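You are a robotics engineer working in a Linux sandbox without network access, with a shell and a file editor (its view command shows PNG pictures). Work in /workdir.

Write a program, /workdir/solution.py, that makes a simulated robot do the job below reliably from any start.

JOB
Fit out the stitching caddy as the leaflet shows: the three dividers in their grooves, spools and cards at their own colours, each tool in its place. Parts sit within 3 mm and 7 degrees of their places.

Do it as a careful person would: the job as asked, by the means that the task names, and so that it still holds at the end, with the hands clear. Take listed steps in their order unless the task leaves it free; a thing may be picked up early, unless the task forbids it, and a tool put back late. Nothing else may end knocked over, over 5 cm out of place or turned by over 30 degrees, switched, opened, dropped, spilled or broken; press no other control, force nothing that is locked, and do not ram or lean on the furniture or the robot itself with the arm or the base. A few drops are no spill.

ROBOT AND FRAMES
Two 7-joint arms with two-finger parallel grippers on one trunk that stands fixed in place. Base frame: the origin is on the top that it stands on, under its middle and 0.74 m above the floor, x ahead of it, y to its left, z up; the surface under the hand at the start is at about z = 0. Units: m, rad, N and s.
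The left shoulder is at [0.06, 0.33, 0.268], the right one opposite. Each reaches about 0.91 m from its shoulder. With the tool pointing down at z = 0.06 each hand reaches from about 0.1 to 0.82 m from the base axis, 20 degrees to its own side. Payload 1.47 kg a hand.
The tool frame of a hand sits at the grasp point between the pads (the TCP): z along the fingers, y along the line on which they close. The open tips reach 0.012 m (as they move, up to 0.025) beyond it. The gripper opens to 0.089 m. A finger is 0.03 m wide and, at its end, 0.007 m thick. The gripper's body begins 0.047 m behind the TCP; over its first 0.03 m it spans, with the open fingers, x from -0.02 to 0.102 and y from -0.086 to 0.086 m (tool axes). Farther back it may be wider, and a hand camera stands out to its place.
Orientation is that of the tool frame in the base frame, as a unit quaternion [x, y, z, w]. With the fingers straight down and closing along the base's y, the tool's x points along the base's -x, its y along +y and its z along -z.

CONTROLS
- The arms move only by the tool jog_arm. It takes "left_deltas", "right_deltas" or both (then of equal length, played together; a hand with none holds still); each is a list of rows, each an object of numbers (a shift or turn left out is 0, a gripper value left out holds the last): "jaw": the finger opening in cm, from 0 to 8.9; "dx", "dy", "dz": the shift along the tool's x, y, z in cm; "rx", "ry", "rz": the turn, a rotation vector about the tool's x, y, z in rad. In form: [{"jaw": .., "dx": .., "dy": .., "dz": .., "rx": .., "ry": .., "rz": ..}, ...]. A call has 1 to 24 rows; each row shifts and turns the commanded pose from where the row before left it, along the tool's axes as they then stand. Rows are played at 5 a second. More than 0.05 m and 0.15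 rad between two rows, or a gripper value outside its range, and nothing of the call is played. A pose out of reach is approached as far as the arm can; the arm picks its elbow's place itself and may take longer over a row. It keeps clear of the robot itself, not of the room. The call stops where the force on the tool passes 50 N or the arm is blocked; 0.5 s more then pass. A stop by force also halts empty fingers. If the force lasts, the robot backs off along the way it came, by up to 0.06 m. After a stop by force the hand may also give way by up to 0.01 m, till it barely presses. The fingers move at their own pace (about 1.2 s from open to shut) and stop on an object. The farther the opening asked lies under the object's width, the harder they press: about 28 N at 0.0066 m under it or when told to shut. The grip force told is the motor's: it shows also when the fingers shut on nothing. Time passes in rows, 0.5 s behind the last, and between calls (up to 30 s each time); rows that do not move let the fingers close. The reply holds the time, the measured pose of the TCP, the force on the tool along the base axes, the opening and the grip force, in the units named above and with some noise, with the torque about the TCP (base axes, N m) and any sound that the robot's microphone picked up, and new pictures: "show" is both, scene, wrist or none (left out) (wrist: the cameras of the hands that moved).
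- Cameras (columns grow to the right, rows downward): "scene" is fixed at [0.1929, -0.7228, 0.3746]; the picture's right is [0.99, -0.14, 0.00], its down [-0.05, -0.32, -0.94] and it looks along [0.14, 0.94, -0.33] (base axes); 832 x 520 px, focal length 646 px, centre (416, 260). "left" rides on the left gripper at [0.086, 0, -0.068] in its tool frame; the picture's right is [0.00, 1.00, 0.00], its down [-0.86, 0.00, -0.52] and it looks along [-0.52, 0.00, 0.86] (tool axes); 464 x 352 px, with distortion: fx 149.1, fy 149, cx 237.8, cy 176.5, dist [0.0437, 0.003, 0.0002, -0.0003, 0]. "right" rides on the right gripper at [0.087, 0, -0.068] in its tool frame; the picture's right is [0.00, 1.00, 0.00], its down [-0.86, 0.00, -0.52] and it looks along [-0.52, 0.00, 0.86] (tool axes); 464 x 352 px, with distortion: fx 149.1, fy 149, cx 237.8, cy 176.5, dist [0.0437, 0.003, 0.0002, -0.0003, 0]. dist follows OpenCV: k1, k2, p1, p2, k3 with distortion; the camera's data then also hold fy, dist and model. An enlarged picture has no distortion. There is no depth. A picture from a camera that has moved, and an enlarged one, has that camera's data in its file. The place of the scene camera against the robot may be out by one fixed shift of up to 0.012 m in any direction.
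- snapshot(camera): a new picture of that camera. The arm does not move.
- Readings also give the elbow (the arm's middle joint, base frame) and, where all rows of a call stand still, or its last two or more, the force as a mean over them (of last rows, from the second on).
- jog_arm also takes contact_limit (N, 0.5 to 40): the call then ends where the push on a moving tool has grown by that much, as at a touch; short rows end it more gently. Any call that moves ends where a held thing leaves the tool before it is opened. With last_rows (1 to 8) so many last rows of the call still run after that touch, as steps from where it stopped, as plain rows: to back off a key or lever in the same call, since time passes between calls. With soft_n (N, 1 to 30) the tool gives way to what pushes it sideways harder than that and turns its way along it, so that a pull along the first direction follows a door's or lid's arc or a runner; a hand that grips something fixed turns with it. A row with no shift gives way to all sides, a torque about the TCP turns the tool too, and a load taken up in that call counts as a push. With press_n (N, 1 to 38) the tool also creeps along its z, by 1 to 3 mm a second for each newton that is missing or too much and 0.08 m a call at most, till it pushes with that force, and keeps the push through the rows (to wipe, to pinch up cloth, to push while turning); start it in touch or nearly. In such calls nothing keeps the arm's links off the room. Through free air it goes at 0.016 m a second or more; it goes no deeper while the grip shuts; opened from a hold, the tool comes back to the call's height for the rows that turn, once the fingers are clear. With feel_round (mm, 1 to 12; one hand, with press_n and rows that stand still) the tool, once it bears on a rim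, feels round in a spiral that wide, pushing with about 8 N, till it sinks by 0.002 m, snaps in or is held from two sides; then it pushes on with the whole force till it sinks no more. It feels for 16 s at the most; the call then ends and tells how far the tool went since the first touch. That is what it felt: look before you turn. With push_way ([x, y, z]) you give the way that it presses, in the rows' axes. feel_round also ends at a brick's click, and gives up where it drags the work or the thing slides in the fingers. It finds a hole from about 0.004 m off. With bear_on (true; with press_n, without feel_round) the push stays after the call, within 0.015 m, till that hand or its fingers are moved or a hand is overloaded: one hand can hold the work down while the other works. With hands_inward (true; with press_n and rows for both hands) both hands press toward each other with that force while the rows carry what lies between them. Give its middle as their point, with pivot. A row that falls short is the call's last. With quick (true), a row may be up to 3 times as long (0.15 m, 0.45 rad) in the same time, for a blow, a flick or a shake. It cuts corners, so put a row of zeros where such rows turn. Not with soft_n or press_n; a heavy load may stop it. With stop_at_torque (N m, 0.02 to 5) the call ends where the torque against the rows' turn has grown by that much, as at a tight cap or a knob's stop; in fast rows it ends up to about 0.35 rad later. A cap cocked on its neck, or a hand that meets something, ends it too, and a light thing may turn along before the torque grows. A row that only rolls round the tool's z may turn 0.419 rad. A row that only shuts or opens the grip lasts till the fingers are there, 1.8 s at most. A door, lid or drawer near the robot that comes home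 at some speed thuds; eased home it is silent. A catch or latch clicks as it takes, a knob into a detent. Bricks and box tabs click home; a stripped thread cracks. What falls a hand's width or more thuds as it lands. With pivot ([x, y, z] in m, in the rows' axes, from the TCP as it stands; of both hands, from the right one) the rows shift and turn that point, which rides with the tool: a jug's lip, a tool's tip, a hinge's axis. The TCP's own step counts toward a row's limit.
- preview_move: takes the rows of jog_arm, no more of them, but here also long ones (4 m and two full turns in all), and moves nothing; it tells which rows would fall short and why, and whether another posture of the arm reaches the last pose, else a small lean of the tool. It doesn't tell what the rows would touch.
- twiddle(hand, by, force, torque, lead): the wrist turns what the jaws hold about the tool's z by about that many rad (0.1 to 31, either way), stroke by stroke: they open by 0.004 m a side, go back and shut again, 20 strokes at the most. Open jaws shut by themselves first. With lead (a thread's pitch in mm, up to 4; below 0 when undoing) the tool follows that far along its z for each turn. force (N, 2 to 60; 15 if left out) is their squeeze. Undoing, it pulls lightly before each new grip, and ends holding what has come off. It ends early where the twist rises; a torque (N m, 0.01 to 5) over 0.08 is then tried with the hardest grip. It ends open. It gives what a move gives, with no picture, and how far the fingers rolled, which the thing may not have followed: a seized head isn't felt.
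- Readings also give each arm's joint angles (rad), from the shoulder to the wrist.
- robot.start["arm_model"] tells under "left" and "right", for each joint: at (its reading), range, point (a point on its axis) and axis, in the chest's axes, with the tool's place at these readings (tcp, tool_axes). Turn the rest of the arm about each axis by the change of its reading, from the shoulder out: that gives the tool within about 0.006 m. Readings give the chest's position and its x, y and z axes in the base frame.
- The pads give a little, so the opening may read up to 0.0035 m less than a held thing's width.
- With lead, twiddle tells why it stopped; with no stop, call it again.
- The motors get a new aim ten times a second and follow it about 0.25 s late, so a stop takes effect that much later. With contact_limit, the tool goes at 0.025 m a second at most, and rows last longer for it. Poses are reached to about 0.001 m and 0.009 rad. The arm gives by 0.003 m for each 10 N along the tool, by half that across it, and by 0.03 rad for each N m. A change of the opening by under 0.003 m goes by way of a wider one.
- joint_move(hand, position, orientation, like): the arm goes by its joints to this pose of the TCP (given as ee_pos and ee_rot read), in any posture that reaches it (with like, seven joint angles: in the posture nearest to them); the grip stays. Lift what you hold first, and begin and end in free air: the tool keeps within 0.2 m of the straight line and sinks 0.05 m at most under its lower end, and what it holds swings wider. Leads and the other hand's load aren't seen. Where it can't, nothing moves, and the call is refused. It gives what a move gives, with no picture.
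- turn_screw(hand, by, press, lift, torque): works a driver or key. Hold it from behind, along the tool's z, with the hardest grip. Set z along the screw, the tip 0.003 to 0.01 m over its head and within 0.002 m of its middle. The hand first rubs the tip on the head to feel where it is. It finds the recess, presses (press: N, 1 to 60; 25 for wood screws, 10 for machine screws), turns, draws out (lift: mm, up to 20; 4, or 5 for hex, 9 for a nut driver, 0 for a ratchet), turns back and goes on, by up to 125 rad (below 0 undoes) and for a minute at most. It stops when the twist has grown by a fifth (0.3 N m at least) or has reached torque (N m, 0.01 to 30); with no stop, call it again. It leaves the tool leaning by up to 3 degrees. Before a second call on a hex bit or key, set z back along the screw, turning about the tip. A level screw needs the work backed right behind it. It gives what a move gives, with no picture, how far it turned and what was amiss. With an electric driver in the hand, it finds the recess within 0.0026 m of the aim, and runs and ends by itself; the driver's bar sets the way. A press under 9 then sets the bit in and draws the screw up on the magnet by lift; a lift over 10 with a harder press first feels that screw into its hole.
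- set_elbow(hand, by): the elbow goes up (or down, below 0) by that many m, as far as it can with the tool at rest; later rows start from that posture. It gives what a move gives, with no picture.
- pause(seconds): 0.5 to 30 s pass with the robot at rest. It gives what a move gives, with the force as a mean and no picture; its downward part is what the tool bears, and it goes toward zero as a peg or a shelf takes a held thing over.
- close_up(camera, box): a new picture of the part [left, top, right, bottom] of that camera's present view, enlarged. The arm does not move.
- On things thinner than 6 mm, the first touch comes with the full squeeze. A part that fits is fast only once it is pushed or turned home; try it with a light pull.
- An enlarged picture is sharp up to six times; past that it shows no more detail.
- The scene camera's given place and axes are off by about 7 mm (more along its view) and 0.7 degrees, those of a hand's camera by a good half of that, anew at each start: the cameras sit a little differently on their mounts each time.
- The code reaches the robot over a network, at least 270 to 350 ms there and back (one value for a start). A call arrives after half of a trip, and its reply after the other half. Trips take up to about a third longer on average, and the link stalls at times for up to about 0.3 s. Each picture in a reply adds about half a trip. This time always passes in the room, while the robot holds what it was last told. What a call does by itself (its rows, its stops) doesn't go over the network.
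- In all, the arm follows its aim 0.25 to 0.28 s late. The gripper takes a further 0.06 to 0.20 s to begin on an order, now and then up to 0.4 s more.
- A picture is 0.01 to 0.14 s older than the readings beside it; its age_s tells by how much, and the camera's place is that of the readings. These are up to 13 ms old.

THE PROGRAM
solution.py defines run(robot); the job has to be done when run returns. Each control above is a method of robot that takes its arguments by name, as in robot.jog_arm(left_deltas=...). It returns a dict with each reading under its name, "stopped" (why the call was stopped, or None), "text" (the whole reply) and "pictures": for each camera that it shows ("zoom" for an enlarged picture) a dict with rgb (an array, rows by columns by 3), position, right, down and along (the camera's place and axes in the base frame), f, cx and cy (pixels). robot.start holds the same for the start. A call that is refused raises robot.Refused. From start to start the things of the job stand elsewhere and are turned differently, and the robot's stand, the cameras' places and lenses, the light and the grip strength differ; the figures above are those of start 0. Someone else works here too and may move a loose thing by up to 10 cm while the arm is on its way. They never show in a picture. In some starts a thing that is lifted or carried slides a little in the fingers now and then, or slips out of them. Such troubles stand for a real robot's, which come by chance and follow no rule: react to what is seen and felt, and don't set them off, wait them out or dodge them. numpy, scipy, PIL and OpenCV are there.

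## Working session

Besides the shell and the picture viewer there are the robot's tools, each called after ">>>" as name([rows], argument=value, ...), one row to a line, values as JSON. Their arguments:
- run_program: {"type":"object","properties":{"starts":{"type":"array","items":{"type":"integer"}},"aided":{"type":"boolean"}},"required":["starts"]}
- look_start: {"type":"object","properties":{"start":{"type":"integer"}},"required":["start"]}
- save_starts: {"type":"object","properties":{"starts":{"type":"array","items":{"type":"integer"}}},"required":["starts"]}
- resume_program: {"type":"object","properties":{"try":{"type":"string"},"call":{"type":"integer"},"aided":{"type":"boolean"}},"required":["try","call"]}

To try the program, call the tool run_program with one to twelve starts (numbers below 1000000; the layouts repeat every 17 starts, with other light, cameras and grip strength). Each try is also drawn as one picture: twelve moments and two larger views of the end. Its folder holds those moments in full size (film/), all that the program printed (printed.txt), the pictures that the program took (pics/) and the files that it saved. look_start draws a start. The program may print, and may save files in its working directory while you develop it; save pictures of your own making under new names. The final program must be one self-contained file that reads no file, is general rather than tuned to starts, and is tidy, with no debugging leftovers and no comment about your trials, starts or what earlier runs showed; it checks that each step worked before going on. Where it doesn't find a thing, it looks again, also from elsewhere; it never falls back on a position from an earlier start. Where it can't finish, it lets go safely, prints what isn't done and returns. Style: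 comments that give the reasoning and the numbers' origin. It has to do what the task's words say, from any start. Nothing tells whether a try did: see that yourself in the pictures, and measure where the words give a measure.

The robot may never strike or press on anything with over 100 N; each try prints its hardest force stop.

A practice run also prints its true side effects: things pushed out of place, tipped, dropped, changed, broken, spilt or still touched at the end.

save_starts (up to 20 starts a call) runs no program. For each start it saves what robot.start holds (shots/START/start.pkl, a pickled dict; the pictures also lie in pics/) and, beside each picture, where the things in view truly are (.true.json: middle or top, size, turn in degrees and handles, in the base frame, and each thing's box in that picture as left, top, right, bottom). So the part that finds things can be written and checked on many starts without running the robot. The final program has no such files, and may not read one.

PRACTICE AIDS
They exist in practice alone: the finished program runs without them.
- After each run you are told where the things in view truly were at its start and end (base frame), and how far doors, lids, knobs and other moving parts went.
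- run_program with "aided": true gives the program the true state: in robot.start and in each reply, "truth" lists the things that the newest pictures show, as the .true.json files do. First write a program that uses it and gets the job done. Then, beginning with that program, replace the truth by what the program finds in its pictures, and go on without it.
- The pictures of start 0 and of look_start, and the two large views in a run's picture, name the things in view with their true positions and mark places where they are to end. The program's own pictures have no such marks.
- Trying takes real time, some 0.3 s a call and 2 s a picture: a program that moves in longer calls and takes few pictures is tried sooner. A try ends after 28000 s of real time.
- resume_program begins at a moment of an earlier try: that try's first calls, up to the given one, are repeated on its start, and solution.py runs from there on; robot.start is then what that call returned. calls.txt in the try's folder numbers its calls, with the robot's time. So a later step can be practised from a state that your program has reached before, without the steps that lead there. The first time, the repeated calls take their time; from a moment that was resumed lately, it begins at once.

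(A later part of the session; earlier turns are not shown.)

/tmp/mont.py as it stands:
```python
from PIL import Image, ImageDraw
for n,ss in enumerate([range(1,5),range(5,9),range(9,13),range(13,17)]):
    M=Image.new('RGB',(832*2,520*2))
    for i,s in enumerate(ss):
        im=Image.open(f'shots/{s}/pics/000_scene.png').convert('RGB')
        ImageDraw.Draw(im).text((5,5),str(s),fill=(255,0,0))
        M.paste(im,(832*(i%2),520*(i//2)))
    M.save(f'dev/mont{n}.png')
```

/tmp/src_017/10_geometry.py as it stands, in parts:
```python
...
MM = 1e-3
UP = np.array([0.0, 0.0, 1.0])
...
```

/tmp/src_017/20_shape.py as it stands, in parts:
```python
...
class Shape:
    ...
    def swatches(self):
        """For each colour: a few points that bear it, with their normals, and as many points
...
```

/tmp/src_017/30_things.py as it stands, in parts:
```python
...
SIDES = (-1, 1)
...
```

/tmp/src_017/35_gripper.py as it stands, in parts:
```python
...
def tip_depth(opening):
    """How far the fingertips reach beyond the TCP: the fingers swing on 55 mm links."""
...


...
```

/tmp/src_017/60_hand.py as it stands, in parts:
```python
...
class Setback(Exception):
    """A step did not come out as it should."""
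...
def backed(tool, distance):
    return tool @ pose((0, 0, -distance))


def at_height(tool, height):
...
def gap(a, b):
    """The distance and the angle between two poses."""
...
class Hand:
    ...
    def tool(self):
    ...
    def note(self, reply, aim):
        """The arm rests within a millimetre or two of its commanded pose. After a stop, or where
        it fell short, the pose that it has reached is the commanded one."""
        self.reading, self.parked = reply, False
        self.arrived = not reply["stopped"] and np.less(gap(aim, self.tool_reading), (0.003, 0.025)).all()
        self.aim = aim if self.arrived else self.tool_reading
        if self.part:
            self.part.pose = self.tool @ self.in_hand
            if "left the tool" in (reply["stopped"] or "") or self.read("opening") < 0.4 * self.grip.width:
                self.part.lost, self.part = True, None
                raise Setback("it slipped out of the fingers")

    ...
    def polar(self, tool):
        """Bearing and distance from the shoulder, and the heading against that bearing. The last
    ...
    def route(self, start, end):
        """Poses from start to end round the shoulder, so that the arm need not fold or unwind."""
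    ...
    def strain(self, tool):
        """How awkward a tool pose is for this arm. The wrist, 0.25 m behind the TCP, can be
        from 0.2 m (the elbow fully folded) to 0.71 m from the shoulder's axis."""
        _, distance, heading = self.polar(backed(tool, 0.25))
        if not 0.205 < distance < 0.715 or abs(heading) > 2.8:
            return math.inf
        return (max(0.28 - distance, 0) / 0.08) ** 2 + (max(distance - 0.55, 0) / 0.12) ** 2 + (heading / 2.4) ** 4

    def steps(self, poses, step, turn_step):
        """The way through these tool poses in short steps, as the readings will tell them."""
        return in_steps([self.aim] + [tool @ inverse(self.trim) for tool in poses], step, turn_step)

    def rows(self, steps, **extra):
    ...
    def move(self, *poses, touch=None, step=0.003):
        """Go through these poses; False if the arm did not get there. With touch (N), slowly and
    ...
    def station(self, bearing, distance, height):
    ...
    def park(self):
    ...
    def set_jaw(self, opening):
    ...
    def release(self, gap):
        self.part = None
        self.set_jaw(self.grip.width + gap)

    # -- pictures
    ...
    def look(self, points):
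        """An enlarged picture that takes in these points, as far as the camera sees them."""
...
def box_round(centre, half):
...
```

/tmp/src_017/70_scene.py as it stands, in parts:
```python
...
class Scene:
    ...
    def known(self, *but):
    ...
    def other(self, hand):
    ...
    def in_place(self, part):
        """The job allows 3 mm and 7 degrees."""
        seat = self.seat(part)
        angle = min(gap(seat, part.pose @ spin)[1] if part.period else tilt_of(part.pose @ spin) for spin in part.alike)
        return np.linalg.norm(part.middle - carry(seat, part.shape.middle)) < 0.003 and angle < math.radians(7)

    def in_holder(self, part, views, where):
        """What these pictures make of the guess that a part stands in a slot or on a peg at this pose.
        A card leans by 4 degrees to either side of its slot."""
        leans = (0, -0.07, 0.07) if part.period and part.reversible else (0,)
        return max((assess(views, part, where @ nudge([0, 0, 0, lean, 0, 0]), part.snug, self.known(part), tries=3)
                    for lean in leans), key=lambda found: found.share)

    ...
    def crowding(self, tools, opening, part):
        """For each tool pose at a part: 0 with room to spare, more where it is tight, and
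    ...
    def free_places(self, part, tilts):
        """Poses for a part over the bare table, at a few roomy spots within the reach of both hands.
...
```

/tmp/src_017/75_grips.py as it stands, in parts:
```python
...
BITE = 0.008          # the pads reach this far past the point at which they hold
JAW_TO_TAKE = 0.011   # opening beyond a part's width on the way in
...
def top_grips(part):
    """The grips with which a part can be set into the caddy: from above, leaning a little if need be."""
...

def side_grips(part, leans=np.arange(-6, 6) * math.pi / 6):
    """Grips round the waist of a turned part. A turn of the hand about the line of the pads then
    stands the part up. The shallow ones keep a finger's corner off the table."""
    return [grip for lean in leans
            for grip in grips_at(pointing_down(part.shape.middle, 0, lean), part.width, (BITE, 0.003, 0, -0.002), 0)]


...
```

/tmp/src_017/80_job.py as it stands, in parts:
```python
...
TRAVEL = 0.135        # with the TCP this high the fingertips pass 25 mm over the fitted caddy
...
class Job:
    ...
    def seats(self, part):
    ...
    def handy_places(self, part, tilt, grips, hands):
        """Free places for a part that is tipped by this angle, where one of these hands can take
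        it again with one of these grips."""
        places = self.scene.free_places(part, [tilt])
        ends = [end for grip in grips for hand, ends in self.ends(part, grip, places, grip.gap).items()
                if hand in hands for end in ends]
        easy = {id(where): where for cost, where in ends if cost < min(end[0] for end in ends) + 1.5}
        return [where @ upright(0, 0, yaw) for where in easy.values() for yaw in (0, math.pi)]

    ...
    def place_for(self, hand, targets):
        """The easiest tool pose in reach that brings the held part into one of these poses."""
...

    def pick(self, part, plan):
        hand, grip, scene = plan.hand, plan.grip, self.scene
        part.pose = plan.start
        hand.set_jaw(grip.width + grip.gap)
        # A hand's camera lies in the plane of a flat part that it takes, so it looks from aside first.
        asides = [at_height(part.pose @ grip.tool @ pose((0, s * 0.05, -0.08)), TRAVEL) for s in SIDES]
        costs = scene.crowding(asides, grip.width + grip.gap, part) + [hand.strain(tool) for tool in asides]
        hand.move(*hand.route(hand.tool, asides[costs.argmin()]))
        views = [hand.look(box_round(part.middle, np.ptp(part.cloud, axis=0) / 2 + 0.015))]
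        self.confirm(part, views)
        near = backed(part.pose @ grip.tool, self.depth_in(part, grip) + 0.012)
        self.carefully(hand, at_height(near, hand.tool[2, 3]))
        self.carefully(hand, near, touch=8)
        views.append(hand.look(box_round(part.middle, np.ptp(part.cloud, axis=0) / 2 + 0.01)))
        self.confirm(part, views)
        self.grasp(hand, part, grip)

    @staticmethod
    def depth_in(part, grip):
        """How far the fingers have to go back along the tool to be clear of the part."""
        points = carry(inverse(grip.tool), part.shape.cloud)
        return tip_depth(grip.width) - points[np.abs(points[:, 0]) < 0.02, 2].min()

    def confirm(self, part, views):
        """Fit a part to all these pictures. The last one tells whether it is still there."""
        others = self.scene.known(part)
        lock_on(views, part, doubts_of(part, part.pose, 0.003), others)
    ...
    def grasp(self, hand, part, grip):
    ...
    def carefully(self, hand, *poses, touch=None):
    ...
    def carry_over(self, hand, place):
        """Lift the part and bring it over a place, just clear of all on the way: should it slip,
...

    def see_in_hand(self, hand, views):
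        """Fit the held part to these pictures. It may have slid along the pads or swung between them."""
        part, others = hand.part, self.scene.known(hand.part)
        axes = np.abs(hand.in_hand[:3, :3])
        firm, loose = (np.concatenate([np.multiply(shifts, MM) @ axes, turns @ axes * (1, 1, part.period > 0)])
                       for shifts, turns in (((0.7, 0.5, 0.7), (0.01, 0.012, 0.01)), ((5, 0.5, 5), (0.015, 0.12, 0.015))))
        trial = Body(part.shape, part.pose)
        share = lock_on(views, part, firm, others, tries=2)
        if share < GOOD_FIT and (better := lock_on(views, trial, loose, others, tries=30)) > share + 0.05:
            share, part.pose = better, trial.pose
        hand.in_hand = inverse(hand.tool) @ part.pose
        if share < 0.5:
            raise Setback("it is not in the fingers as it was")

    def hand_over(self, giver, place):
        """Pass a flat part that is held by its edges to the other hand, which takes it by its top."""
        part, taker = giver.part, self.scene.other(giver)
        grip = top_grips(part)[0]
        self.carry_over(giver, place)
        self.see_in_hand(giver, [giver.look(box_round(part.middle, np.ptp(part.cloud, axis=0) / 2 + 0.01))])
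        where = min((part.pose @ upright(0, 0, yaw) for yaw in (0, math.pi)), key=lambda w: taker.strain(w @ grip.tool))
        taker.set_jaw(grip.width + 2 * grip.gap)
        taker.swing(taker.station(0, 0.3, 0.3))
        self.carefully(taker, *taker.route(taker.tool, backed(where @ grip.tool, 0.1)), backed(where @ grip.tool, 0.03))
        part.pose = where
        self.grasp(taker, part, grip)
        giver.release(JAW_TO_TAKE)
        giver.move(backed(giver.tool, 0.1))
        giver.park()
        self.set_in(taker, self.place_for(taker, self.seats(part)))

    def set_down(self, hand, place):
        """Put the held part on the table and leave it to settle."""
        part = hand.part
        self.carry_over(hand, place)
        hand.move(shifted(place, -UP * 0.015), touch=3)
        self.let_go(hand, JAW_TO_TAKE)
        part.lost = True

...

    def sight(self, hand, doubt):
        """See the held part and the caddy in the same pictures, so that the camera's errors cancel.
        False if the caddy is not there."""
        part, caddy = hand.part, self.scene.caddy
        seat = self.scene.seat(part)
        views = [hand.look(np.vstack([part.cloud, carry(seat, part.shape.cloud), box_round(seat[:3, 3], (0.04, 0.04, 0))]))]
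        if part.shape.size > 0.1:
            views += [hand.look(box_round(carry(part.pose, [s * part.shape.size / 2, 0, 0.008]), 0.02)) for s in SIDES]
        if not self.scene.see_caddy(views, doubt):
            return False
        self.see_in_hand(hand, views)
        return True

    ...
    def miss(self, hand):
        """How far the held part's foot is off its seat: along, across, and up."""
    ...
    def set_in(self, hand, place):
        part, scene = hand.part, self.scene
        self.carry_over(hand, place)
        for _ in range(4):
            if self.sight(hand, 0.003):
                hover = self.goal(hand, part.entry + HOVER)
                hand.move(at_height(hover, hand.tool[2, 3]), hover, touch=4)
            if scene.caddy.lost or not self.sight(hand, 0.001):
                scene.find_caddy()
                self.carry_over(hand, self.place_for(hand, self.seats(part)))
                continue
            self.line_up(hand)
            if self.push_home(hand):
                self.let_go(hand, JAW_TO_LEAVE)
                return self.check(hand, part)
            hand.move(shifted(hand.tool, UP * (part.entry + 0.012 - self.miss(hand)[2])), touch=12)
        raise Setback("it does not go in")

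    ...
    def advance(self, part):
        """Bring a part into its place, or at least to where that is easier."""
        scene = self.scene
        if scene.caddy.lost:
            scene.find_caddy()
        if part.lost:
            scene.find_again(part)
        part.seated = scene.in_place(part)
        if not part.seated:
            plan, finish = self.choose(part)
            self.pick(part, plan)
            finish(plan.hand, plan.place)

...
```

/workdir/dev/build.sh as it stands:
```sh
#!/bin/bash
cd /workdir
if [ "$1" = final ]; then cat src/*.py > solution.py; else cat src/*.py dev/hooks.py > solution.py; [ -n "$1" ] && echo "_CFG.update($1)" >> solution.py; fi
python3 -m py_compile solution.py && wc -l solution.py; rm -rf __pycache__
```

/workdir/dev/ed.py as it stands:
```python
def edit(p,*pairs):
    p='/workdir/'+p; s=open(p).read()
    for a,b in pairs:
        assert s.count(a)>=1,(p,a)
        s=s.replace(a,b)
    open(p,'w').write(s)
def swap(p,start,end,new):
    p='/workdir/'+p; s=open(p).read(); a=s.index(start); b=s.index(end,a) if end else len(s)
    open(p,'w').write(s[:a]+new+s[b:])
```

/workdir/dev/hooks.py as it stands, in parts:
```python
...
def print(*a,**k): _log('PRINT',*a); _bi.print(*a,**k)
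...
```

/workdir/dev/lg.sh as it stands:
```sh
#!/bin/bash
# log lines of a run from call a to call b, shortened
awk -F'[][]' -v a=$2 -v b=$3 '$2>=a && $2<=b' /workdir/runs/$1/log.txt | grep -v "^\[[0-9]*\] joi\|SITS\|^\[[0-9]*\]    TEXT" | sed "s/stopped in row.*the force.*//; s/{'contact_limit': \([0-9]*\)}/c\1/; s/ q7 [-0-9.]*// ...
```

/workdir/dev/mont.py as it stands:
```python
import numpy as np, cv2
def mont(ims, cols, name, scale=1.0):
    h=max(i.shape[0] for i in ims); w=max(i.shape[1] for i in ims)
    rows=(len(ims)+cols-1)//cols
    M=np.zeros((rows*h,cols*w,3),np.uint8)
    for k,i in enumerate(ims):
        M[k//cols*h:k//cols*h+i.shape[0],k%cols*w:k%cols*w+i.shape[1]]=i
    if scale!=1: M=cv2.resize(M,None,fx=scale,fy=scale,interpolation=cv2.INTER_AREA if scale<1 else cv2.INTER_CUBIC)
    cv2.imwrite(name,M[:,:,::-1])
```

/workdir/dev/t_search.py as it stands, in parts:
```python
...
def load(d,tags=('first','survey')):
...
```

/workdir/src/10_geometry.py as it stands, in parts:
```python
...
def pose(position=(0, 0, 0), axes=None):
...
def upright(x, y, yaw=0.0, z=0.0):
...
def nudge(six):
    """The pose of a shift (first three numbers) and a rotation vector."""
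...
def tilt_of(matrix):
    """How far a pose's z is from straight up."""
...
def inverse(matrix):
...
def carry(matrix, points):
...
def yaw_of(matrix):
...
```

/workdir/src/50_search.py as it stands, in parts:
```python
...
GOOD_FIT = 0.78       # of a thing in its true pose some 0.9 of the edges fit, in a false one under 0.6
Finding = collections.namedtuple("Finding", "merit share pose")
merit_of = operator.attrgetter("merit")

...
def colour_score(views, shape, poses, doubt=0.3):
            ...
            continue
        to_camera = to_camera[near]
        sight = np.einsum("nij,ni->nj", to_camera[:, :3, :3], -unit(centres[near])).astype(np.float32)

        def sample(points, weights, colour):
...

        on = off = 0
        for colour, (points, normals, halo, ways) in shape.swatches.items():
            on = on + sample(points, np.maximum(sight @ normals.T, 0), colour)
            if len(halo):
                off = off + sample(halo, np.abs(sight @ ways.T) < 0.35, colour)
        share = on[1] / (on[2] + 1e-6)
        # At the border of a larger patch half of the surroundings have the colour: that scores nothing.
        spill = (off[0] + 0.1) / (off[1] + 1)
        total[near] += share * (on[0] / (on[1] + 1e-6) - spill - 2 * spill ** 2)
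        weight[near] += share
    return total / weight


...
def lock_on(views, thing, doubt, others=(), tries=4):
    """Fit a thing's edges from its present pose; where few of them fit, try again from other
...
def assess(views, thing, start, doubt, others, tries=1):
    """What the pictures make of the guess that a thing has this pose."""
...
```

```bash
cd /workdir; cat > dev/t_slide.py <<'E'
from lib import *
# true changes of a held part's place in the tool frame
for f in sorted(sum([glob.glob(f'runs/{a}*/rec.pkl') for a in sys.argv[1:]],[])):
    name=f.split('/')[1]; st,rec=pickle.load(open(f,'rb')); last={}; n=0
    for i,(nm,kw,r) in enumerate(rec):
        if nm!='jog_arm' or not isinstance(r,dict): continue
        h='left' if 'left_deltas' in kw else 'right'
        if r[h+'_gripper_force']<10: last.pop(h,None); continue
        T=pose(r[h+'_ee_pos'],Rotation.from_quat(r[h+'_ee_rot']).as_matrix())
        ts=[t for t in r.get('truth') or [] if 'centre' in t and 'caddy' not in t['name'] and 'rack' not in t['name'] and 'stand' not in t['name']]
        if h in last: ts=[t for t in ts if t['name']==last[h][0]]
        t=min(ts,key=lambda t:np.linalg.norm(t['centre']-T[:3,3]-T[:3,2]*0.035),default=None)
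        if not t or np.linalg.norm(t['centre']-T[:3,3])>0.09: continue
        p=carry(inverse(T),t['centre'])*1000
        if h not in last: n+=1
        elif np.linalg.norm(p-last[h][1])>1.7: print(name,i+1,t['name'],'moved',(p-last[h][1]).round(1),'tilt',last[h][2],'->',t['tilt'],'tool tilt',round(180-math.degrees(tilt_of(T)),1),'z',r[h+'_ee_pos'][2],{k:v for k,v in kw.items() if 'delt' not in k},len(kw[h+'_deltas']),'S' if r['stopped'] else '')
        last[h]=(t['name'],p,t['tilt'])
    print(name,'holds',n)
E
python3 dev/t_slide.py 016 017 | cut -c1-170 | head -90
```

```text
016_start0 holds 3
016_start1 533 short divider moved [1.8 0.5 2.9] tilt 27 -> 1 tool tilt 58.6 z 0.119 {'contact_limit': 4} 24 
016_start1 692 silk spool moved [1.7 0.6 0.7] tilt 2 -> 2 tool tilt 31.5 z 0.1111 {} 3 
016_start1 holds 4
016_start12 2905 handle divider moved [-0.3  0.2  2.3] tilt 0 -> 0 tool tilt 0.3 z 0.1716 {} 9 
016_start12 holds 12
016_start2 1617 steel thimble moved [-0.8  0.5  2.9] tilt 0 -> 1 tool tilt 17.2 z 0.1093 {} 15 
016_start2 holds 13
016_start5 370 silk spool moved [4.1 0.4 7.2] tilt 0 -> 2 tool tilt 31.4 z 0.1123 {} 3 
016_start5 holds 11
017_start0 685 steel thimble moved [ 0.1 -0.5  2.5] tilt 95 -> 94 tool tilt 4.6 z 0.0472 {'contact_limit': 12} 7 
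017_start0 1154 floss card moved [ 0.1 -0.1  4.8] tilt 0 -> 0 tool tilt 0.3 z 0.1116 {} 7 
017_start0 holds 23
017_start1 462 barrel pincushion moved [-9.5  0.3  5.3] tilt 0 -> 1 tool tilt 60.1 z 0.1237 {} 24 
017_start1 holds 19
017_start12 holds 15
017_start2 61 short divider moved [-0.1  0.4  2.5] tilt 0 -> 0 tool tilt 0.3 z 0.091 {} 22 
017_start2 693 steel thimble moved [-0.2  0.   3. ] tilt 0 -> 2 tool tilt 29.9 z 0.0464 {} 24 
017_start2 holds 19
017_start5 holds 16
017_start9 562 handle divider moved [-2.3 -1.4 -1.9] tilt 6 -> 5 tool tilt 26.5 z 0.1008 {'contact_limit': 4} 12 S
017_start9 holds 16
```

```bash
cd /workdir; for r in 017_start12 017_start9; do n=$(grep "===== handle" runs/$r/log.txt | head -1 | sed 's/\[\([0-9]*\)\].*/\1/'); echo $r $n; dev/lg.sh $r $n $((n+42)) 170 | grep -v "met "; done
```

```text
017_start12 513
[513]   fit#145 caddy q=0.91 moved [-0.2,0.5,0.0] rot [-0.0,-0.0,0.1] TRUE off [0.7,1.5,0.9] tilt 0 yaw -93.0
[513]   fit#146 trial q=0.91 moved [-0.5,0.6,-0.1] rot [0.1,-0.1,-0.1] 
[513]   fit#147 trial q=0.91 moved [-0.7,0.6,0.0] rot [-0.1,-0.1,-0.0] 
[513]   fit#148 trial q=0.87 moved [0.6,-0.1,0.3] rot [-0.1,-0.0,-0.0] 
[513]   fit#149 trial q=0.87 moved [0.4,-0.1,0.5] rot [1.2,-1.6,0.0] 
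[513]   fit#150 trial q=0.84 moved [0.4,0.5,0.6] rot [0.3,-0.9,-0.0] 
[513]   fit#151 trial q=0.91 moved [0.1,-0.1,0.4] rot [-0.2,-1.1,0.0] 
[513]   fit#152 trial q=0.83 moved [-0.2,0.3,0.0] rot [-0.4,0.2,0.2] 
[513]   fit#153 trial q=0.82 moved [0.2,0.3,-0.2] rot [3.6,-0.5,0.2] 
[513]   fit#154 trial q=0.84 moved [-0.0,0.1,-0.2] rot [-4.7,-0.1,0.4] 
[513]   fit#155 trial q=0.85 moved [-0.3,-0.5,-0.1] rot [-0.3,-0.0,0.0] 
[513]   fit#156 trial q=0.87 moved [0.8,-0.5,-0.2] rot [3.8,-2.1,-0.1] 
[513]   fit#157 trial q=0.75 moved [-0.1,0.1,-0.4] rot [-1.3,-0.6,-0.1] 
[513]   fit#158 trial q=0.86 moved [-0.4,0.2,0.1] rot [0.1,0.4,-0.2] 
[513]   fit#159 trial q=0.86 moved [-0.4,0.1,-0.0] rot [3.9,0.3,-0.2] 
[513]   fit#160 trial q=0.87 moved [-0.1,0.3,0.2] rot [-3.8,-0.2,-0.1] 
[513]   fit#161 trial q=0.83 moved [-0.6,-0.4,-0.0] rot [0.0,-0.1,-0.3] 
[513]   fit#162 trial q=0.83 moved [-1.2,-0.5,-0.4] rot [4.0,0.9,-0.7] 
[513]   fit#163 trial q=0.83 moved [-0.6,-0.5,0.1] rot [-4.1,-0.1,-0.8] 
[513]   fit#164 trial q=0.85 moved [0.4,-0.1,0.5] rot [-0.0,0.0,-0.0] 
[513]   fit#165 trial q=0.89 moved [-0.5,-0.3,0.3] rot [-0.6,0.1,0.0] 
[513]   fit#166 trial q=0.88 moved [0.5,0.4,-0.1] rot [1.1,0.4,-0.0] 
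[513] ===== handle divider cpu 177
[514] jog l 3  [322.2,63.0,218.9] F [-0.9,0.7,0.0] o 88.3 0.1  
[518] PLAN handle divider right 3.09 set_in pick [476.0,29.0,81.0] [0.71,0.55,0.86] place [315.0,58.0,89.0] [0.99,0.46,0.52] z [0.0,0.0,-1.0] [0.0,0.0,-1.0] gap 0.011 cpu
[519] jog r 1  [332.3,-95.8,259.7] F [0.8,0.8,-0.2] o 16.9 0.1  
[520] jog r 9  [425.2,27.7,161.8] F [-0.4,0.6,-0.1] o 16.9 0.1  
[521]   fit#167 handle divider q=0.89 moved [0.6,-0.2,-0.0] rot [0.0,-0.0,0.0] TRUE off [0.3,0.3,-0.8] tilt 0 yaw -90.0
[522] jog r 4  [475.1,29.7,162.6] F [-0.6,0.3,-0.3] o 16.9 0.0  
[523] jog r 19 c8 [476.5,30.2,112.7] F [-0.3,0.7,-0.2] o 16.9 0.1  
[524]   fit#168 handle divider q=0.90 moved [0.2,0.2,0.0] rot [-0.0,-0.0,0.0] TRUE off [0.5,0.1,-0.8] tilt 0 yaw -90.0
[525] jog r 14 c3 [476.5,29.9,80.9] F [-0.1,-0.5,0.0] o 16.9 0.0  
[526] jog r 1  [476.5,29.9,81.0] F [0.3,0.7,0.4] o 6.1 26.8  
[527] jog r 7 c12 [477.2,29.1,94.9] F [0.3,0.2,-0.9] o 6.1 27.2  
[528] jog r 15  [314.8,55.9,169.7] F [-0.7,0.4,-1.1] o 6.1 26.6  
[531]   fit#169 caddy q=0.76 moved [-0.5,-0.2,0.0] rot [0.0,0.0,-0.0] TRUE off [0.9,1.0,0.9] tilt 0 yaw -93.0
[531]   fit#170 handle divider q=0.91 moved [0.0,-0.1,-0.5] rot [-0.0,-0.5,-0.0] TRUE off [0.6,0.8,0.1] tilt 0 yaw -93.0
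[531]   miss [2.64,-0.55,80.1] in hand [0.3,0.1,81.4] rot [-0.0,0.5,0.0]
[532] jog r 20 c4 [316.4,57.7,120.9] F [0.7,0.5,-1.0] o 6.1 26.5  
[535]   fit#171 caddy q=0.75 moved [-0.2,-0.2,0.0] rot [0.0,0.0,-0.0] TRUE off [1.0,0.8,0.9] tilt 0 yaw -93.0
[535]   fit#172 handle divider q=0.93 moved [0.2,0.0,-0.4] rot [-0.0,-0.4,-0.0] TRUE off [0.5,0.6,0.4] tilt 0 yaw -93.0
[535]   miss [0.41,0.49,30.83] in hand [0.5,0.1,81.9] rot [-0.0,0.9,0.0]
[536] jog r 3 c4 [316.4,57.8,120.7] F [-0.1,0.7,-0.5] o 6.1 26.8  
[537] jog r 3 c4 [315.4,58.2,120.9] F [-0.9,-0.2,-0.3] o 6.1 26.9  
[538] jog r 3 c4 [316.4,57.9,120.5] F [0.0,0.3,-0.8] o 6.1 27.3  
[539] jog r 3 c4 [316.7,57.9,121.7] F [0.1,0.3,-0.1] o 6.1 27.0  
[540] jog r 3 c4 [315.6,58.2,121.6] F [-0.8,-0.4,-0.5] o 6.1 26.7  
[541] jog r 3 c4 [315.8,58.2,121.4] F [0.0,-0.3,0.3] o 6.1 27.0  
[541]   lined [0.64,-0.12,31.33]
[542] jog r 9 c3 [316.6,57.6,114.6] F [0.4,-0.3,0.2] o 6.1 27.5  
[543] jog r 16 c4 [316.3,58.5,113.5] F [0.0,0.6,0.1] o 6.1 26.9 STOP 
[544] jog r 24 {'press_n': 3} [316.5,59.0,112.2] F [0.2,3.5,3.1] o 6.1 27.0  
[545] jog r 15 c4 [316.1,59.7,109.9] F [0.3,3.4,1.0] o 6.1 26.8 STOP 
[546] jog r 24 {'press_n': 3} [316.5,58.5,109.2] F [0.0,2.0,2.5] o 6.1 26.5  
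[547] jog r 14 c4 [316.3,59.9,106.0] F [0.2,2.6,1.7] o 6.1 27.2 STOP 
[548] jog r 24 {'press_n': 3} [316.5,56.7,105.7] F [-0.9,0.3,2.1] o 6.1 27.1  
[549] jog r 12 c4 [316.7,57.2,105.7] F [1.4,0.2,1.4] o 6.1 26.4 STOP 
[550]   fit#173 caddy q=0.82 moved [1.5,0.2,-0.0] rot [0.0,0.0,0.0] TRUE off [0.9,0.4,0.9] tilt 0 yaw -93.0
[550]   fit#174 trial q=0.68 moved [-2.3,-0.6,-0.0] rot [0.0,-0.0,-0.4] 
[551] jog r 10 c12 [316.3,58.3,130.3] F [0.0,0.6,0.0] o 6.1 26.7  
[554]   fit#175 caddy q=0.75 moved [-0.1,0.1,-0.0] rot [0.0,0.0,-0.0] TRUE off [0.8,0.3,0.9] tilt 0 yaw -93.0
[554]   fit#176 handle divider q=0.80 moved [-0.3,0.1,-1.1] rot [0.1,0.4,0.0] TRUE off [0.4,-0.8,2.1] tilt 5 yaw -94.0
[554]   miss [0.15,0.24,39.12] in hand [0.2,-0.0,82.9] rot [0.0,0.5,0.0]
[555] jog r 6 c4 [315.2,58.3,122.7] F [-0.2,0.3,-0.9] o 6.1 27.3  
017_start9 476
[476]   fit#146 caddy q=0.86 moved [-0.6,-0.8,-0.0] rot [-0.0,-0.0,0.2] TRUE off [-1.0,0.3,0.9] tilt 0 yaw 165.0
[476]   fit#147 trial q=0.86 moved [-0.2,-0.4,-0.2] rot [-0.1,-0.1,-0.0] 
[476]   fit#148 trial q=0.92 moved [-0.0,-0.3,-0.8] rot [-0.4,0.1,0.1] 
[476]   fit#149 trial q=0.92 moved [1.3,-0.1,0.3] rot [-0.3,-1.0,-0.0] 
[476]   fit#150 trial q=0.95 moved [0.4,-0.6,0.1] rot [0.4,-0.4,-0.0] 
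[476]   fit#151 trial q=0.87 moved [-0.7,-0.5,0.2] rot [-0.3,0.2,-0.0] 
[476]   fit#152 trial q=0.90 moved [0.0,-0.2,0.1] rot [0.2,-0.6,-0.0] 
[476]   fit#153 trial q=0.87 moved [-0.0,0.4,0.1] rot [-0.1,0.1,0.1] 
[476]   fit#154 trial q=0.87 moved [-0.0,0.1,0.1] rot [3.5,0.1,0.1] 
[476]   fit#155 trial q=0.83 moved [0.0,0.7,0.1] rot [-3.6,0.1,-0.1] 
[476]   fit#156 trial q=0.87 moved [0.4,0.4,-0.0] rot [-0.3,0.3,0.0] 
[476]   fit#157 trial q=0.87 moved [0.3,0.1,-0.0] rot [3.3,0.3,0.1] 
[476]   fit#158 trial q=0.82 moved [0.2,0.8,-0.6] rot [-1.7,0.2,-1.1] 
[476]   fit#159 trial q=0.88 moved [0.1,0.5,0.0] rot [0.2,0.3,-0.1] 
[476]   fit#160 trial q=0.89 moved [0.1,0.2,0.0] rot [3.8,0.2,-0.0] 
[476]   fit#161 trial q=0.88 moved [0.0,0.7,-0.1] rot [-3.6,0.3,-0.2] 
[476]   fit#162 trial q=0.86 moved [0.7,-0.2,0.2] rot [-0.0,0.0,0.5] 
[476]   fit#163 trial q=0.87 moved [0.7,-0.4,0.1] rot [3.7,-0.0,0.5] 
[476]   fit#164 trial q=0.83 moved [0.6,0.1,0.1] rot [-3.5,0.2,0.2] 
[476]   fit#165 trial q=0.89 moved [0.3,-0.1,0.0] rot [0.1,0.1,-0.0] 
[476]   fit#166 trial q=0.90 moved [0.0,-0.1,0.1] rot [-0.1,0.1,-0.0] 
[476]   fit#167 trial q=0.98 moved [0.0,-0.3,-0.4] rot [-0.2,-0.2,-0.0] 
[476] ===== handle divider cpu 200
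[477] jog l 4  [231.7,30.2,220.3] F [0.1,-0.2,1.0] o 88.4 0.0  
[481] PLAN handle divider right 3.19 set_in pick [477.0,30.0,81.0] [0.71,0.55,0.86] place [222.0,29.0,89.0] [1.15,0.39,-1.4] z [0.0,0.0,-1.0] [0.0,0.0,-1.0] gap 0.011 cpu
[482] jog r 1  [332.3,-93.6,259.5] F [0.3,-0.4,0.9] o 16.6 0.1  
[483] jog r 9  [426.5,29.6,159.9] F [0.3,-0.3,0.2] o 16.6 0.0  
[484]   fit#168 handle divider q=0.84 moved [0.4,0.7,-0.0] rot [-0.0,-0.0,-0.0] TRUE off [0.0,-0.2,-0.8] tilt 0 yaw -90.0
[485] jog r 4  [476.1,30.1,159.7] F [-0.4,-0.3,-0.5] o 16.6 0.1  
[486] jog r 18 c8 [475.8,31.1,111.8] F [-0.1,0.0,1.1] o 16.6 0.0  
[487]   fit#169 handle divider q=0.82 moved [0.1,0.1,0.0] rot [0.0,-0.0,-0.0] TRUE off [0.1,-0.3,-0.8] tilt 0 yaw -90.0
[488] jog r 14 c3 [475.2,31.2,81.0] F [-0.1,0.0,-1.1] o 16.6 0.0  
[489] jog r 1  [475.2,31.2,81.0] F [-0.2,-0.3,-0.8] o 6.1 26.8  
[490] jog r 7 c12 [475.7,31.2,94.7] F [-0.1,0.2,-0.1] o 6.1 27.2  
[491] jog r 24  [276.7,38.2,150.8] F [0.3,0.1,-0.3] o 6.1 27.2  
[492] jog r 7  [223.4,28.7,150.9] F [-0.1,-0.2,-0.8] o 6.1 26.6  
[495]   fit#170 caddy q=0.78 moved [0.1,0.0,0.0] rot [0.0,-0.0,-0.0] TRUE off [-0.9,0.3,0.9] tilt 0 yaw 165.0
[495]   fit#171 handle divider q=0.73 moved [-0.3,0.4,-0.3] rot [-0.4,0.0,0.0] TRUE off [-1.3,-0.3,-0.5] tilt 0 yaw 165.0
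[495]   fit#172 trial q=0.79 moved [-4.5,1.6,23.0] rot [1.6,8.7,-0.5] 
[495]   miss [3.04,-1.85,84.97] in hand [-4.7,-1.6,57.8] rot [1.6,-8.5,0.5]
[496] jog r 24 c4 [218.9,30.5,109.0] F [0.4,1.0,0.4] o 6.1 26.8 STOP stopped in row 23 (right hand): the forc 
[499]   fit#173 caddy q=0.69 moved [0.2,-0.2,-0.0] rot [0.0,0.0,0.0] TRUE off [-0.8,0.0,0.9] tilt 0 yaw 165.0
[499]   fit#174 handle divider q=0.64 moved [-0.1,-0.4,-0.2] rot [-0.0,0.1,0.2] TRUE off [1.1,-0.9,-22.4] tilt 8 yaw 166.0
[499]   fit#175 trial q=0.67 moved [-2.3,-0.6,14.1] rot [0.6,7.9,0.5] 
[499]   miss [-0.73,-0.27,42.66] in hand [-4.8,-1.2,57.9] rot [1.6,-8.6,0.3]
[500] jog r 6 c4 [218.8,31.0,108.9] F [0.6,0.6,1.7] o 6.1 26.6 STOP 
[501] jog r 6 c4 [219.1,31.1,108.6] F [-0.3,-0.1,0.3] o 6.1 26.5 STOP 
[502] jog r 6 c4 [218.4,31.1,108.8] F [-0.3,-0.4,1.4] o 6.1 27.0 STOP 
[503] jog r 6 c4 [218.7,30.2,108.4] F [-0.2,-0.4,0.9] o 6.1 26.7 STOP 
[504] jog r 6 c4 [218.6,30.9,108.8] F [0.5,-0.1,1.9] o 6.1 26.5 STOP 
[505] jog r 6 c4 [218.7,30.5,108.4] F [-0.7,0.6,-1.1] o 6.1 26.5 STOP 
[505]   lined [-1.12,-0.3,42.11]
[506] jog r 20 c3 [218.8,31.3,108.3] F [-0.2,-0.3,1.0] o 6.1 27.0 STOP 
[507] jog r 24 {'press_n': 3} [219.0,30.5,107.3] F [0.1,1.5,3.0] o 6.1 26.5  
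[508] jog r 19 c3 [218.8,30.7,107.4] F [0.0,0.9,2.0] o 6.1 27.2 STOP 
[509] jog r 24 {'press_n': 3} [218.6,30.2,107.1] F [1.4,1.9,2.8] o 6.1 26.8  
[510] jog r 18 c3 [218.7,31.1,106.9] F [0.9,0.2,2.3] o 6.1 26.4 STOP 
[511] jog r 24 {'press_n': 3} [218.6,30.8,106.4] F [-0.1,0.2,3.8] o 6.1 26.6  
[512] jog r 18 c3 [218.7,31.2,106.5] F [1.1,0.1,1.8] o 6.1 26.9 STOP 
[513]   fit#176 caddy q=0.77 moved [-0.1,0.3,0.0] rot [0.0,0.0,0.0] TRUE off [-0.7,0.3,0.9] tilt 0 yaw 165.0
[513]   fit#177 trial q=0.30 moved [-0.7,-1.5,0.0] rot [-0.0,0.0,1.4] 
[514] jog r 3 c12 [218.5,31.2,106.3] F [-0.6,-0.1,1.2] o 6.1 27.0  
[517]   fit#178 caddy q=0.73 moved [-0.0,0.0,0.0] rot [0.0,0.0,0.0] TRUE off [-0.8,0.4,0.9] tilt 0 yaw 165.0
[517]   fit#179 handle divider q=0.55 moved [-2.9,-0.2,-0.4] rot [-0.4,0.3,-0.2] TRUE off [1.8,-1.0,-22.7] tilt 6 yaw 166.0
[517]   fit#180 trial q=0.68 moved [-2.9,-1.0,2.4] rot [-0.8,3.8,0.3] 
[517]   miss [2.1,0.37,42.75] in hand [-7.3,-0.2,55.2] rot [0.8,-12.4,-0.1]
[518] jog r 10 c4 [217.0,31.0,107.5] F [-0.3,-0.4,0.0] o 6.1 27.3 STOP 
```

```bash
cd /workdir/dev; python3 - <<'E'
from ed import *
edit('src/50_search.py',
("""        on = off = 0
        for colour, (points, normals, halo, ways) in shape.swatches.items():
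            on = on + sample(points, np.maximum(sight @ normals.T, 0), colour)
            if len(halo):
                off = off + sample(halo, np.abs(sight @ ways.T) < 0.35, colour)
""","""        on = off = 0
        for colour, (points, normals, halo, ways) in shape.swatches.items():
            on = on + sample(points, np.maximum(sight @ normals.T, 0), colour)
            if len(halo):
                off = off + sample(halo, np.abs(sight @ ways.T) < 0.35, colour)
"""),
("""        # At the border of a larger patch half of the surroundings have the colour: that scores nothing.
        spill = (off[0] + 0.1) / (off[1] + 1)
        total[near] += share * (on[0] / (on[1] + 1e-6) - spill - 2 * spill ** 2)
""","""        # The leaflets and the arms have the tone of steel. Their borders must score nothing.
        spill = (off[0] * (2 if "steel" in shape.swatches else 1) + 0.1) / (off[1] + 1)
        total[near] += share * (on[0] / (on[1] + 1e-6) - spill)
"""))
edit('src/60_hand.py',
('''        """The arm rests within a millimetre or two of its commanded pose. After a stop, or where
        it fell short, the pose that it has reached is the commanded one."""
        self.reading, self.parked = reply, False
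        self.arrived = not reply["stopped"] and np.less(gap(aim, self.tool_reading), (0.003, 0.025)).all()
''','''        """After a long move the arm may rest 5 mm off its commanded pose. After a stop, or where
        it fell short, the pose that it has reached is the commanded one."""
        self.reading, self.parked = reply, False
        slack = 0.002 if "out of reach" in reply["text"] else 0.007
        self.arrived = not reply["stopped"] and np.less(gap(aim, self.tool_reading), (slack, 0.04)).all()
'''),
('''        """How awkward a tool pose is for this arm. The wrist, 0.25 m behind the TCP, can be
        from 0.2 m (the elbow fully folded) to 0.71 m from the shoulder's axis."""
        _, distance, heading = self.polar(backed(tool, 0.25))
        if not 0.205 < distance < 0.715 or abs(heading) > 2.8:
            return math.inf
        return (max(0.28 - distance, 0) / 0.08) ** 2 + (max(distance - 0.55, 0) / 0.12) ** 2 + (heading / 2.4) ** 4
''','''        """How awkward a tool pose is for this arm. The wrist, 0.25 m behind the TCP, can be
        from 0.2 m (the elbow fully folded) to 0.71 m from the shoulder's axis. Fingers, wrist
        and camera may be refused within 0.21 m of the other shoulder's axis."""
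        _, distance, heading = self.polar(backed(tool, 0.25))
        outermost = carry(tool, [(0, 0, 0), (0, 0, -0.25), (0.1, 0, -0.08)])
        room = np.linalg.norm(outermost[:, :2] - self.shoulder * (1, -1), axis=1).min()
        if not 0.205 < distance < 0.715 or abs(heading) > 2.8 or room < 0.15:
            return math.inf
        excess = np.maximum([(0.28 - distance) / 0.08, (distance - 0.55) / 0.12, (0.26 - room) / 0.05], 0)
        return excess @ excess + (heading / 2.4) ** 4
'''),
('''        self.part = None
        self.set_jaw(self.grip.width + gap)
''','''        """The opening pads can fling a light part along, so at first they only just let go of it."""
        self.part = None
        self.set_jaw(self.grip.width + 0.001)
        self.set_jaw(self.grip.width + gap)
'''))
edit('src/70_scene.py',
('''        """The job allows 3 mm and 7 degrees."""
        seat = self.seat(part)
        angle = min(gap(seat, part.pose @ spin)[1] if part.period else tilt_of(part.pose @ spin) for spin in part.alike)
        return np.linalg.norm(part.middle - carry(seat, part.shape.middle)) < 0.003 and angle < math.radians(7)
''','''        """The job allows 3 mm and 7 degrees. A card that leans by more than 3 degrees sinks on
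        till it lies against its slot, at just over 7."""
        seat = self.seat(part)
        angle = min(gap(seat, part.pose @ spin)[1] if part.period else tilt_of(part.pose @ spin) for spin in part.alike)
        return (math.dist(part.middle, carry(seat, part.shape.middle)) < 0.003
                and math.degrees(angle) < (4 if part.period else 7))
'''),
('''        A card leans by 4 degrees to either side of its slot."""
        leans = (0, -0.07, 0.07) if part.period and part.reversible else (0,)
''','''        A card may lean to either side of its slot."""
        leans = (0, -0.11, 0.11) if part.period and part.reversible else (0,)
'''))
edit('src/75_grips.py',("leans=np.arange(-6, 6) * math.pi / 6","leans=np.arange(-8, 8) * math.pi / 8"))
swap('src/80_job.py',"    def pick(self, part, plan):","    @staticmethod\n    def depth_in",'''    def pick(self, hand, part, grip):
        hand.set_jaw(grip.width + grip.gap)
        # A hand's camera lies in the plane of a flat part that it takes, so it looks from aside first.
        asides = [at_height(part.pose @ grip.tool @ pose((0, y, -0.08)), TRAVEL) for y in (-0.05, 0.05, 0)]
        costs = self.scene.crowding(asides, grip.width + grip.gap, part) + (0, 0, 5)
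        ways = [hand.route(hand.tool, asides[k]) for k in np.argsort(costs + [hand.strain(tool) for tool in asides])]
        self.carefully(hand, *next(filter(hand.reaches, ways), ways[0]))
        views = [hand.look(box_round(part.middle, np.ptp(part.cloud, axis=0) / 2 + 0.015))]
        self.confirm(part, views)
        near = backed(part.pose @ grip.tool, self.depth_in(part, grip) + 0.012)
        self.carefully(hand, at_height(near, hand.tool[2, 3]))
        self.carefully(hand, near, touch=8)
        views.append(hand.look(box_round(part.middle, np.ptp(part.cloud, axis=0) / 2 + 0.01)))
        self.confirm(part, views)
        if part.period and 0.05 < tilt_of(part.pose) < 0.16:
            # Lifted as it leans, it would jam in its slot. The fingers come down square and right it.
            hand.set_jaw(grip.width + grip.gap + 2 * part.hold * tilt_of(part.pose))
            part.pose = upright(*part.pose[:2, 3], yaw_of(part.pose), part.pose[2, 3])
        self.grasp(hand, part, grip)

''')
swap('src/80_job.py',"    def see_in_hand(self","    def set_down",'''    def hand_over(self, giver, place):
        """Pass a flat part that is held by its edges to the other hand, which takes it by its top."""
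        part, taker = giver.part, self.scene.other(giver)
        grip = top_grips(part)[0]
        self.carry_over(giver, place)
        taker.swing(taker.station(0, 0.3, 0.3))
        part.pose = min((part.pose @ upright(0, 0, yaw) for yaw in (0, math.pi)),
                        key=lambda where: taker.strain(where @ grip.tool))
        self.pick(taker, part, grip._replace(gap=2 * grip.gap))
        giver.release(JAW_TO_TAKE)
        giver.move(backed(giver.tool, 0.1))
        giver.park()
        self.set_in(taker, self.place_for(taker, self.seats(part)))

''')
edit('src/80_job.py',
("""    def sight(self, hand, doubt):""",'''    def see_in_hand(self, hand, views):
        """Fit the held part to these pictures. Seen edge on, a flat part fits in many poses, so it
        is taken to be held as before, unless it fits clearly better where its weight may have
        drawn it down between the pads, or where a push on one end may have swung it about them."""
        part, others = hand.part, self.scene.known(hand.part)
        doubt = (0.7 * MM, 0.5 * MM, 0.7 * MM, 0.01, min(0.5 * MM / part.shape.size, 0.01), 0.01 * (part.period > 0))
        before, pads = part.pose, hand.tool @ pose((0, 0, tip_depth(hand.grip.width) - BITE / 2))
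        share = lock_on(views, part, doubt, others, tries=2)
        if share < GOOD_FIT:
            changes = [pose(-UP * slide) for slide in np.arange(1.5, 14, 1.5) * MM]
            changes += [pads @ nudge([0, 0, 0, 0, s * swing, 0]) @ inverse(pads)
                        for swing in np.arange(1, 10) * 0.016 for s in SIDES]
            best = max((assess(views, part, change @ before, doubt, others) for change in changes), key=share_of)
            if best.share > share + 0.05:
                _, share, part.pose = best
        hand.in_hand = inverse(hand.tool) @ part.pose
        if share < 0.5:
            raise Setback("it is not in the fingers as it was")

    def sight(self, hand, doubt):'''),
("part.entry + 0.012 - self.miss(hand)[2]","part.entry + 0.02 - self.miss(hand)[2]"),
("""            self.pick(part, plan)
""","""            part.pose = plan.start
            self.pick(plan.hand, part, plan.grip)
"""),
("""        it again with one of these grips.\"\"\"
        places = self.scene.free_places(part, [tilt])
""","""        it again with one of these grips.\"\"\"
        places = self.scene.free_places(part, [tilt])
        if tilt:    # to lay it down again where it lies would gain nothing
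            places = [where for where in places if math.dist(carry(where, part.shape.middle), part.middle) > 0.05]
"""))
edit('src/50_search.py',('merit_of = operator.attrgetter("merit")','merit_of, share_of = operator.attrgetter("merit"), operator.attrgetter("share")'))
edit('src/70_scene.py',("key=lambda found: found.share)","key=share_of)"))
E
cd ..; dev/build.sh; python3 dev/names.py; (python3 dev/t_fall.py 017_start0 12,14,16,19,22,26,28 > /tmp/o1 &  timeout 500 python3 dev/t_loc.py 0 2 > /tmp/o2; wait); cat /tmp/o1 /tmp/o2
```

```text
2088 solution.py
unused local thickness in slab
unused local upended in alike
unused local across in parts_in_order
unused local link in gripper_shape
unused local by_camera in fit
unused local heights in fallen_poses
unused local view in fallen_poses
unused local rolls in fallen_poses
unused local pitch in fallen_poses
unused local extra in rows
unused local robot in __init__
unused local but in known
unused local corners in misfit
unused local probes in crowding
unused local tool in grips_at
unused local width in grips_at
unused local cost in grips_at
unused local part in side_grips
unused local part in meeting
unused local where in meeting
unused local hands in handy_places
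unused local load in carry_over
unused local pads in see_in_hand
unused local caddy in sight
unused local swing in wiggle
unused []
unused methods []
unknown attributes []
long lines 7
017_start0 12 711 thimble 12 12s 0.54/0.82 [452, -216, 8] t93 (off 0.6 t96) | 0.54/0.82 [452, -216, 8] t93 (off 0.6 t96) | 0.33/0.47 [453, -215, 10] t108 (off 1.7 t96)
017_start0 14 763 thimble 12 13s 0.28/0.85 [450, -215, 11] t0 (off 0.5 t0) | 0.16/0.41 [449, -214, 11] t76 (off 1.8 t0) | 0.16/0.38 [449, -217, 12] t105 (off 1.9 t0)
017_start0 16 875 thimble 12 11s 0.52/0.90 [451, -147, 9] t94 (off 0.8 t96) | 0.50/0.89 [451, -147, 9] t94 (off 0.8 t96) | 0.50/0.88 [451, -147, 9] t94 (off 0.8 t96)
017_start0 19 918 thimble 12 9s 0.36/0.68 [452, -147, 8] t89 (off 1.0 t96) | 0.32/0.59 [452, -147, 8] t85 (off 0.8 t96) | 0.15/0.33 [449, -145, 10] t136 (off 4.2 t96)
017_start0 22 955 thimble 16 8s 0.55/0.90 [451, -147, 8] t95 (off 0.5 t96) | 0.53/0.90 [451, -147, 8] t95 (off 0.6 t96) | 0.42/0.69 [452, -147, 8] t84 (off 1.1 t96)
017_start0 26 1013 thimble 16 8s 0.39/0.74 [451, -146, 12] t88 (off 3.7 t96) | 0.34/0.70 [451, -147, 11] t87 (off 3.2 t96) | 0.23/0.49 [451, -145, 13] t104 (off 5.8 t96)
017_start0 28 1047 thimble 16 6s 0.39/0.67 [452, -148, 9] t114 (off 1.4 t96) | 0.38/0.68 [451, -147, 9] t84 (off 1.3 t96) | 0.32/0.60 [449, -146, 10] t106 (off 2.8 t96)
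008_start1 caddy 0 [1, 1, 1, 1, 1, 2, 1, 1, 1, 1, 1, 1, 1, 1] False 74s 2s
008_start6 caddy 0 [1, 1, 1, 1, 0, 1, 1, 1, 1, 1, 1, 1, 0, 1] False 44s 1s
009_start12 caddy 0 [1, 1, 2, 1, 1, 1, 1, 1, 1, 1, 1, 1, 1, 1] False 55s 1s
009_start15 caddy 0 [1, 1, 0, 1, 0, 1, 1, 1, 1, 1, 1, 2, 1, 1] False 59s 2s
009_start3 caddy 0 [1, 1, 1, 1, 1, 2, 1, 1, 1, 1, 1, 1, 1, 1] False 45s 1s
```

```bash
cd /workdir/dev; python3 - <<'E'
from ed import *
swap('src/80_job.py',"        if part.period and 0.05 < tilt_of","        self.grasp(hand, part, grip)\n\n    @static",'''        lean = math.atan2(part.pose[2, 1], part.pose[2, 2])
        if part.period and 0.05 < abs(lean) < 0.16:
            # Lifted as it leans, it would jam in its slot. The fingers come down square and right it.
            hand.set_jaw(grip.width + grip.gap + 2 * part.hold * abs(lean))
            part.pose = part.pose @ nudge([0, 0, 0, -lean, 0, 0])
''')
E
cd ..; dev/build.sh "drop=0.7,budget=2200"
```

```text
2090 solution.py
```

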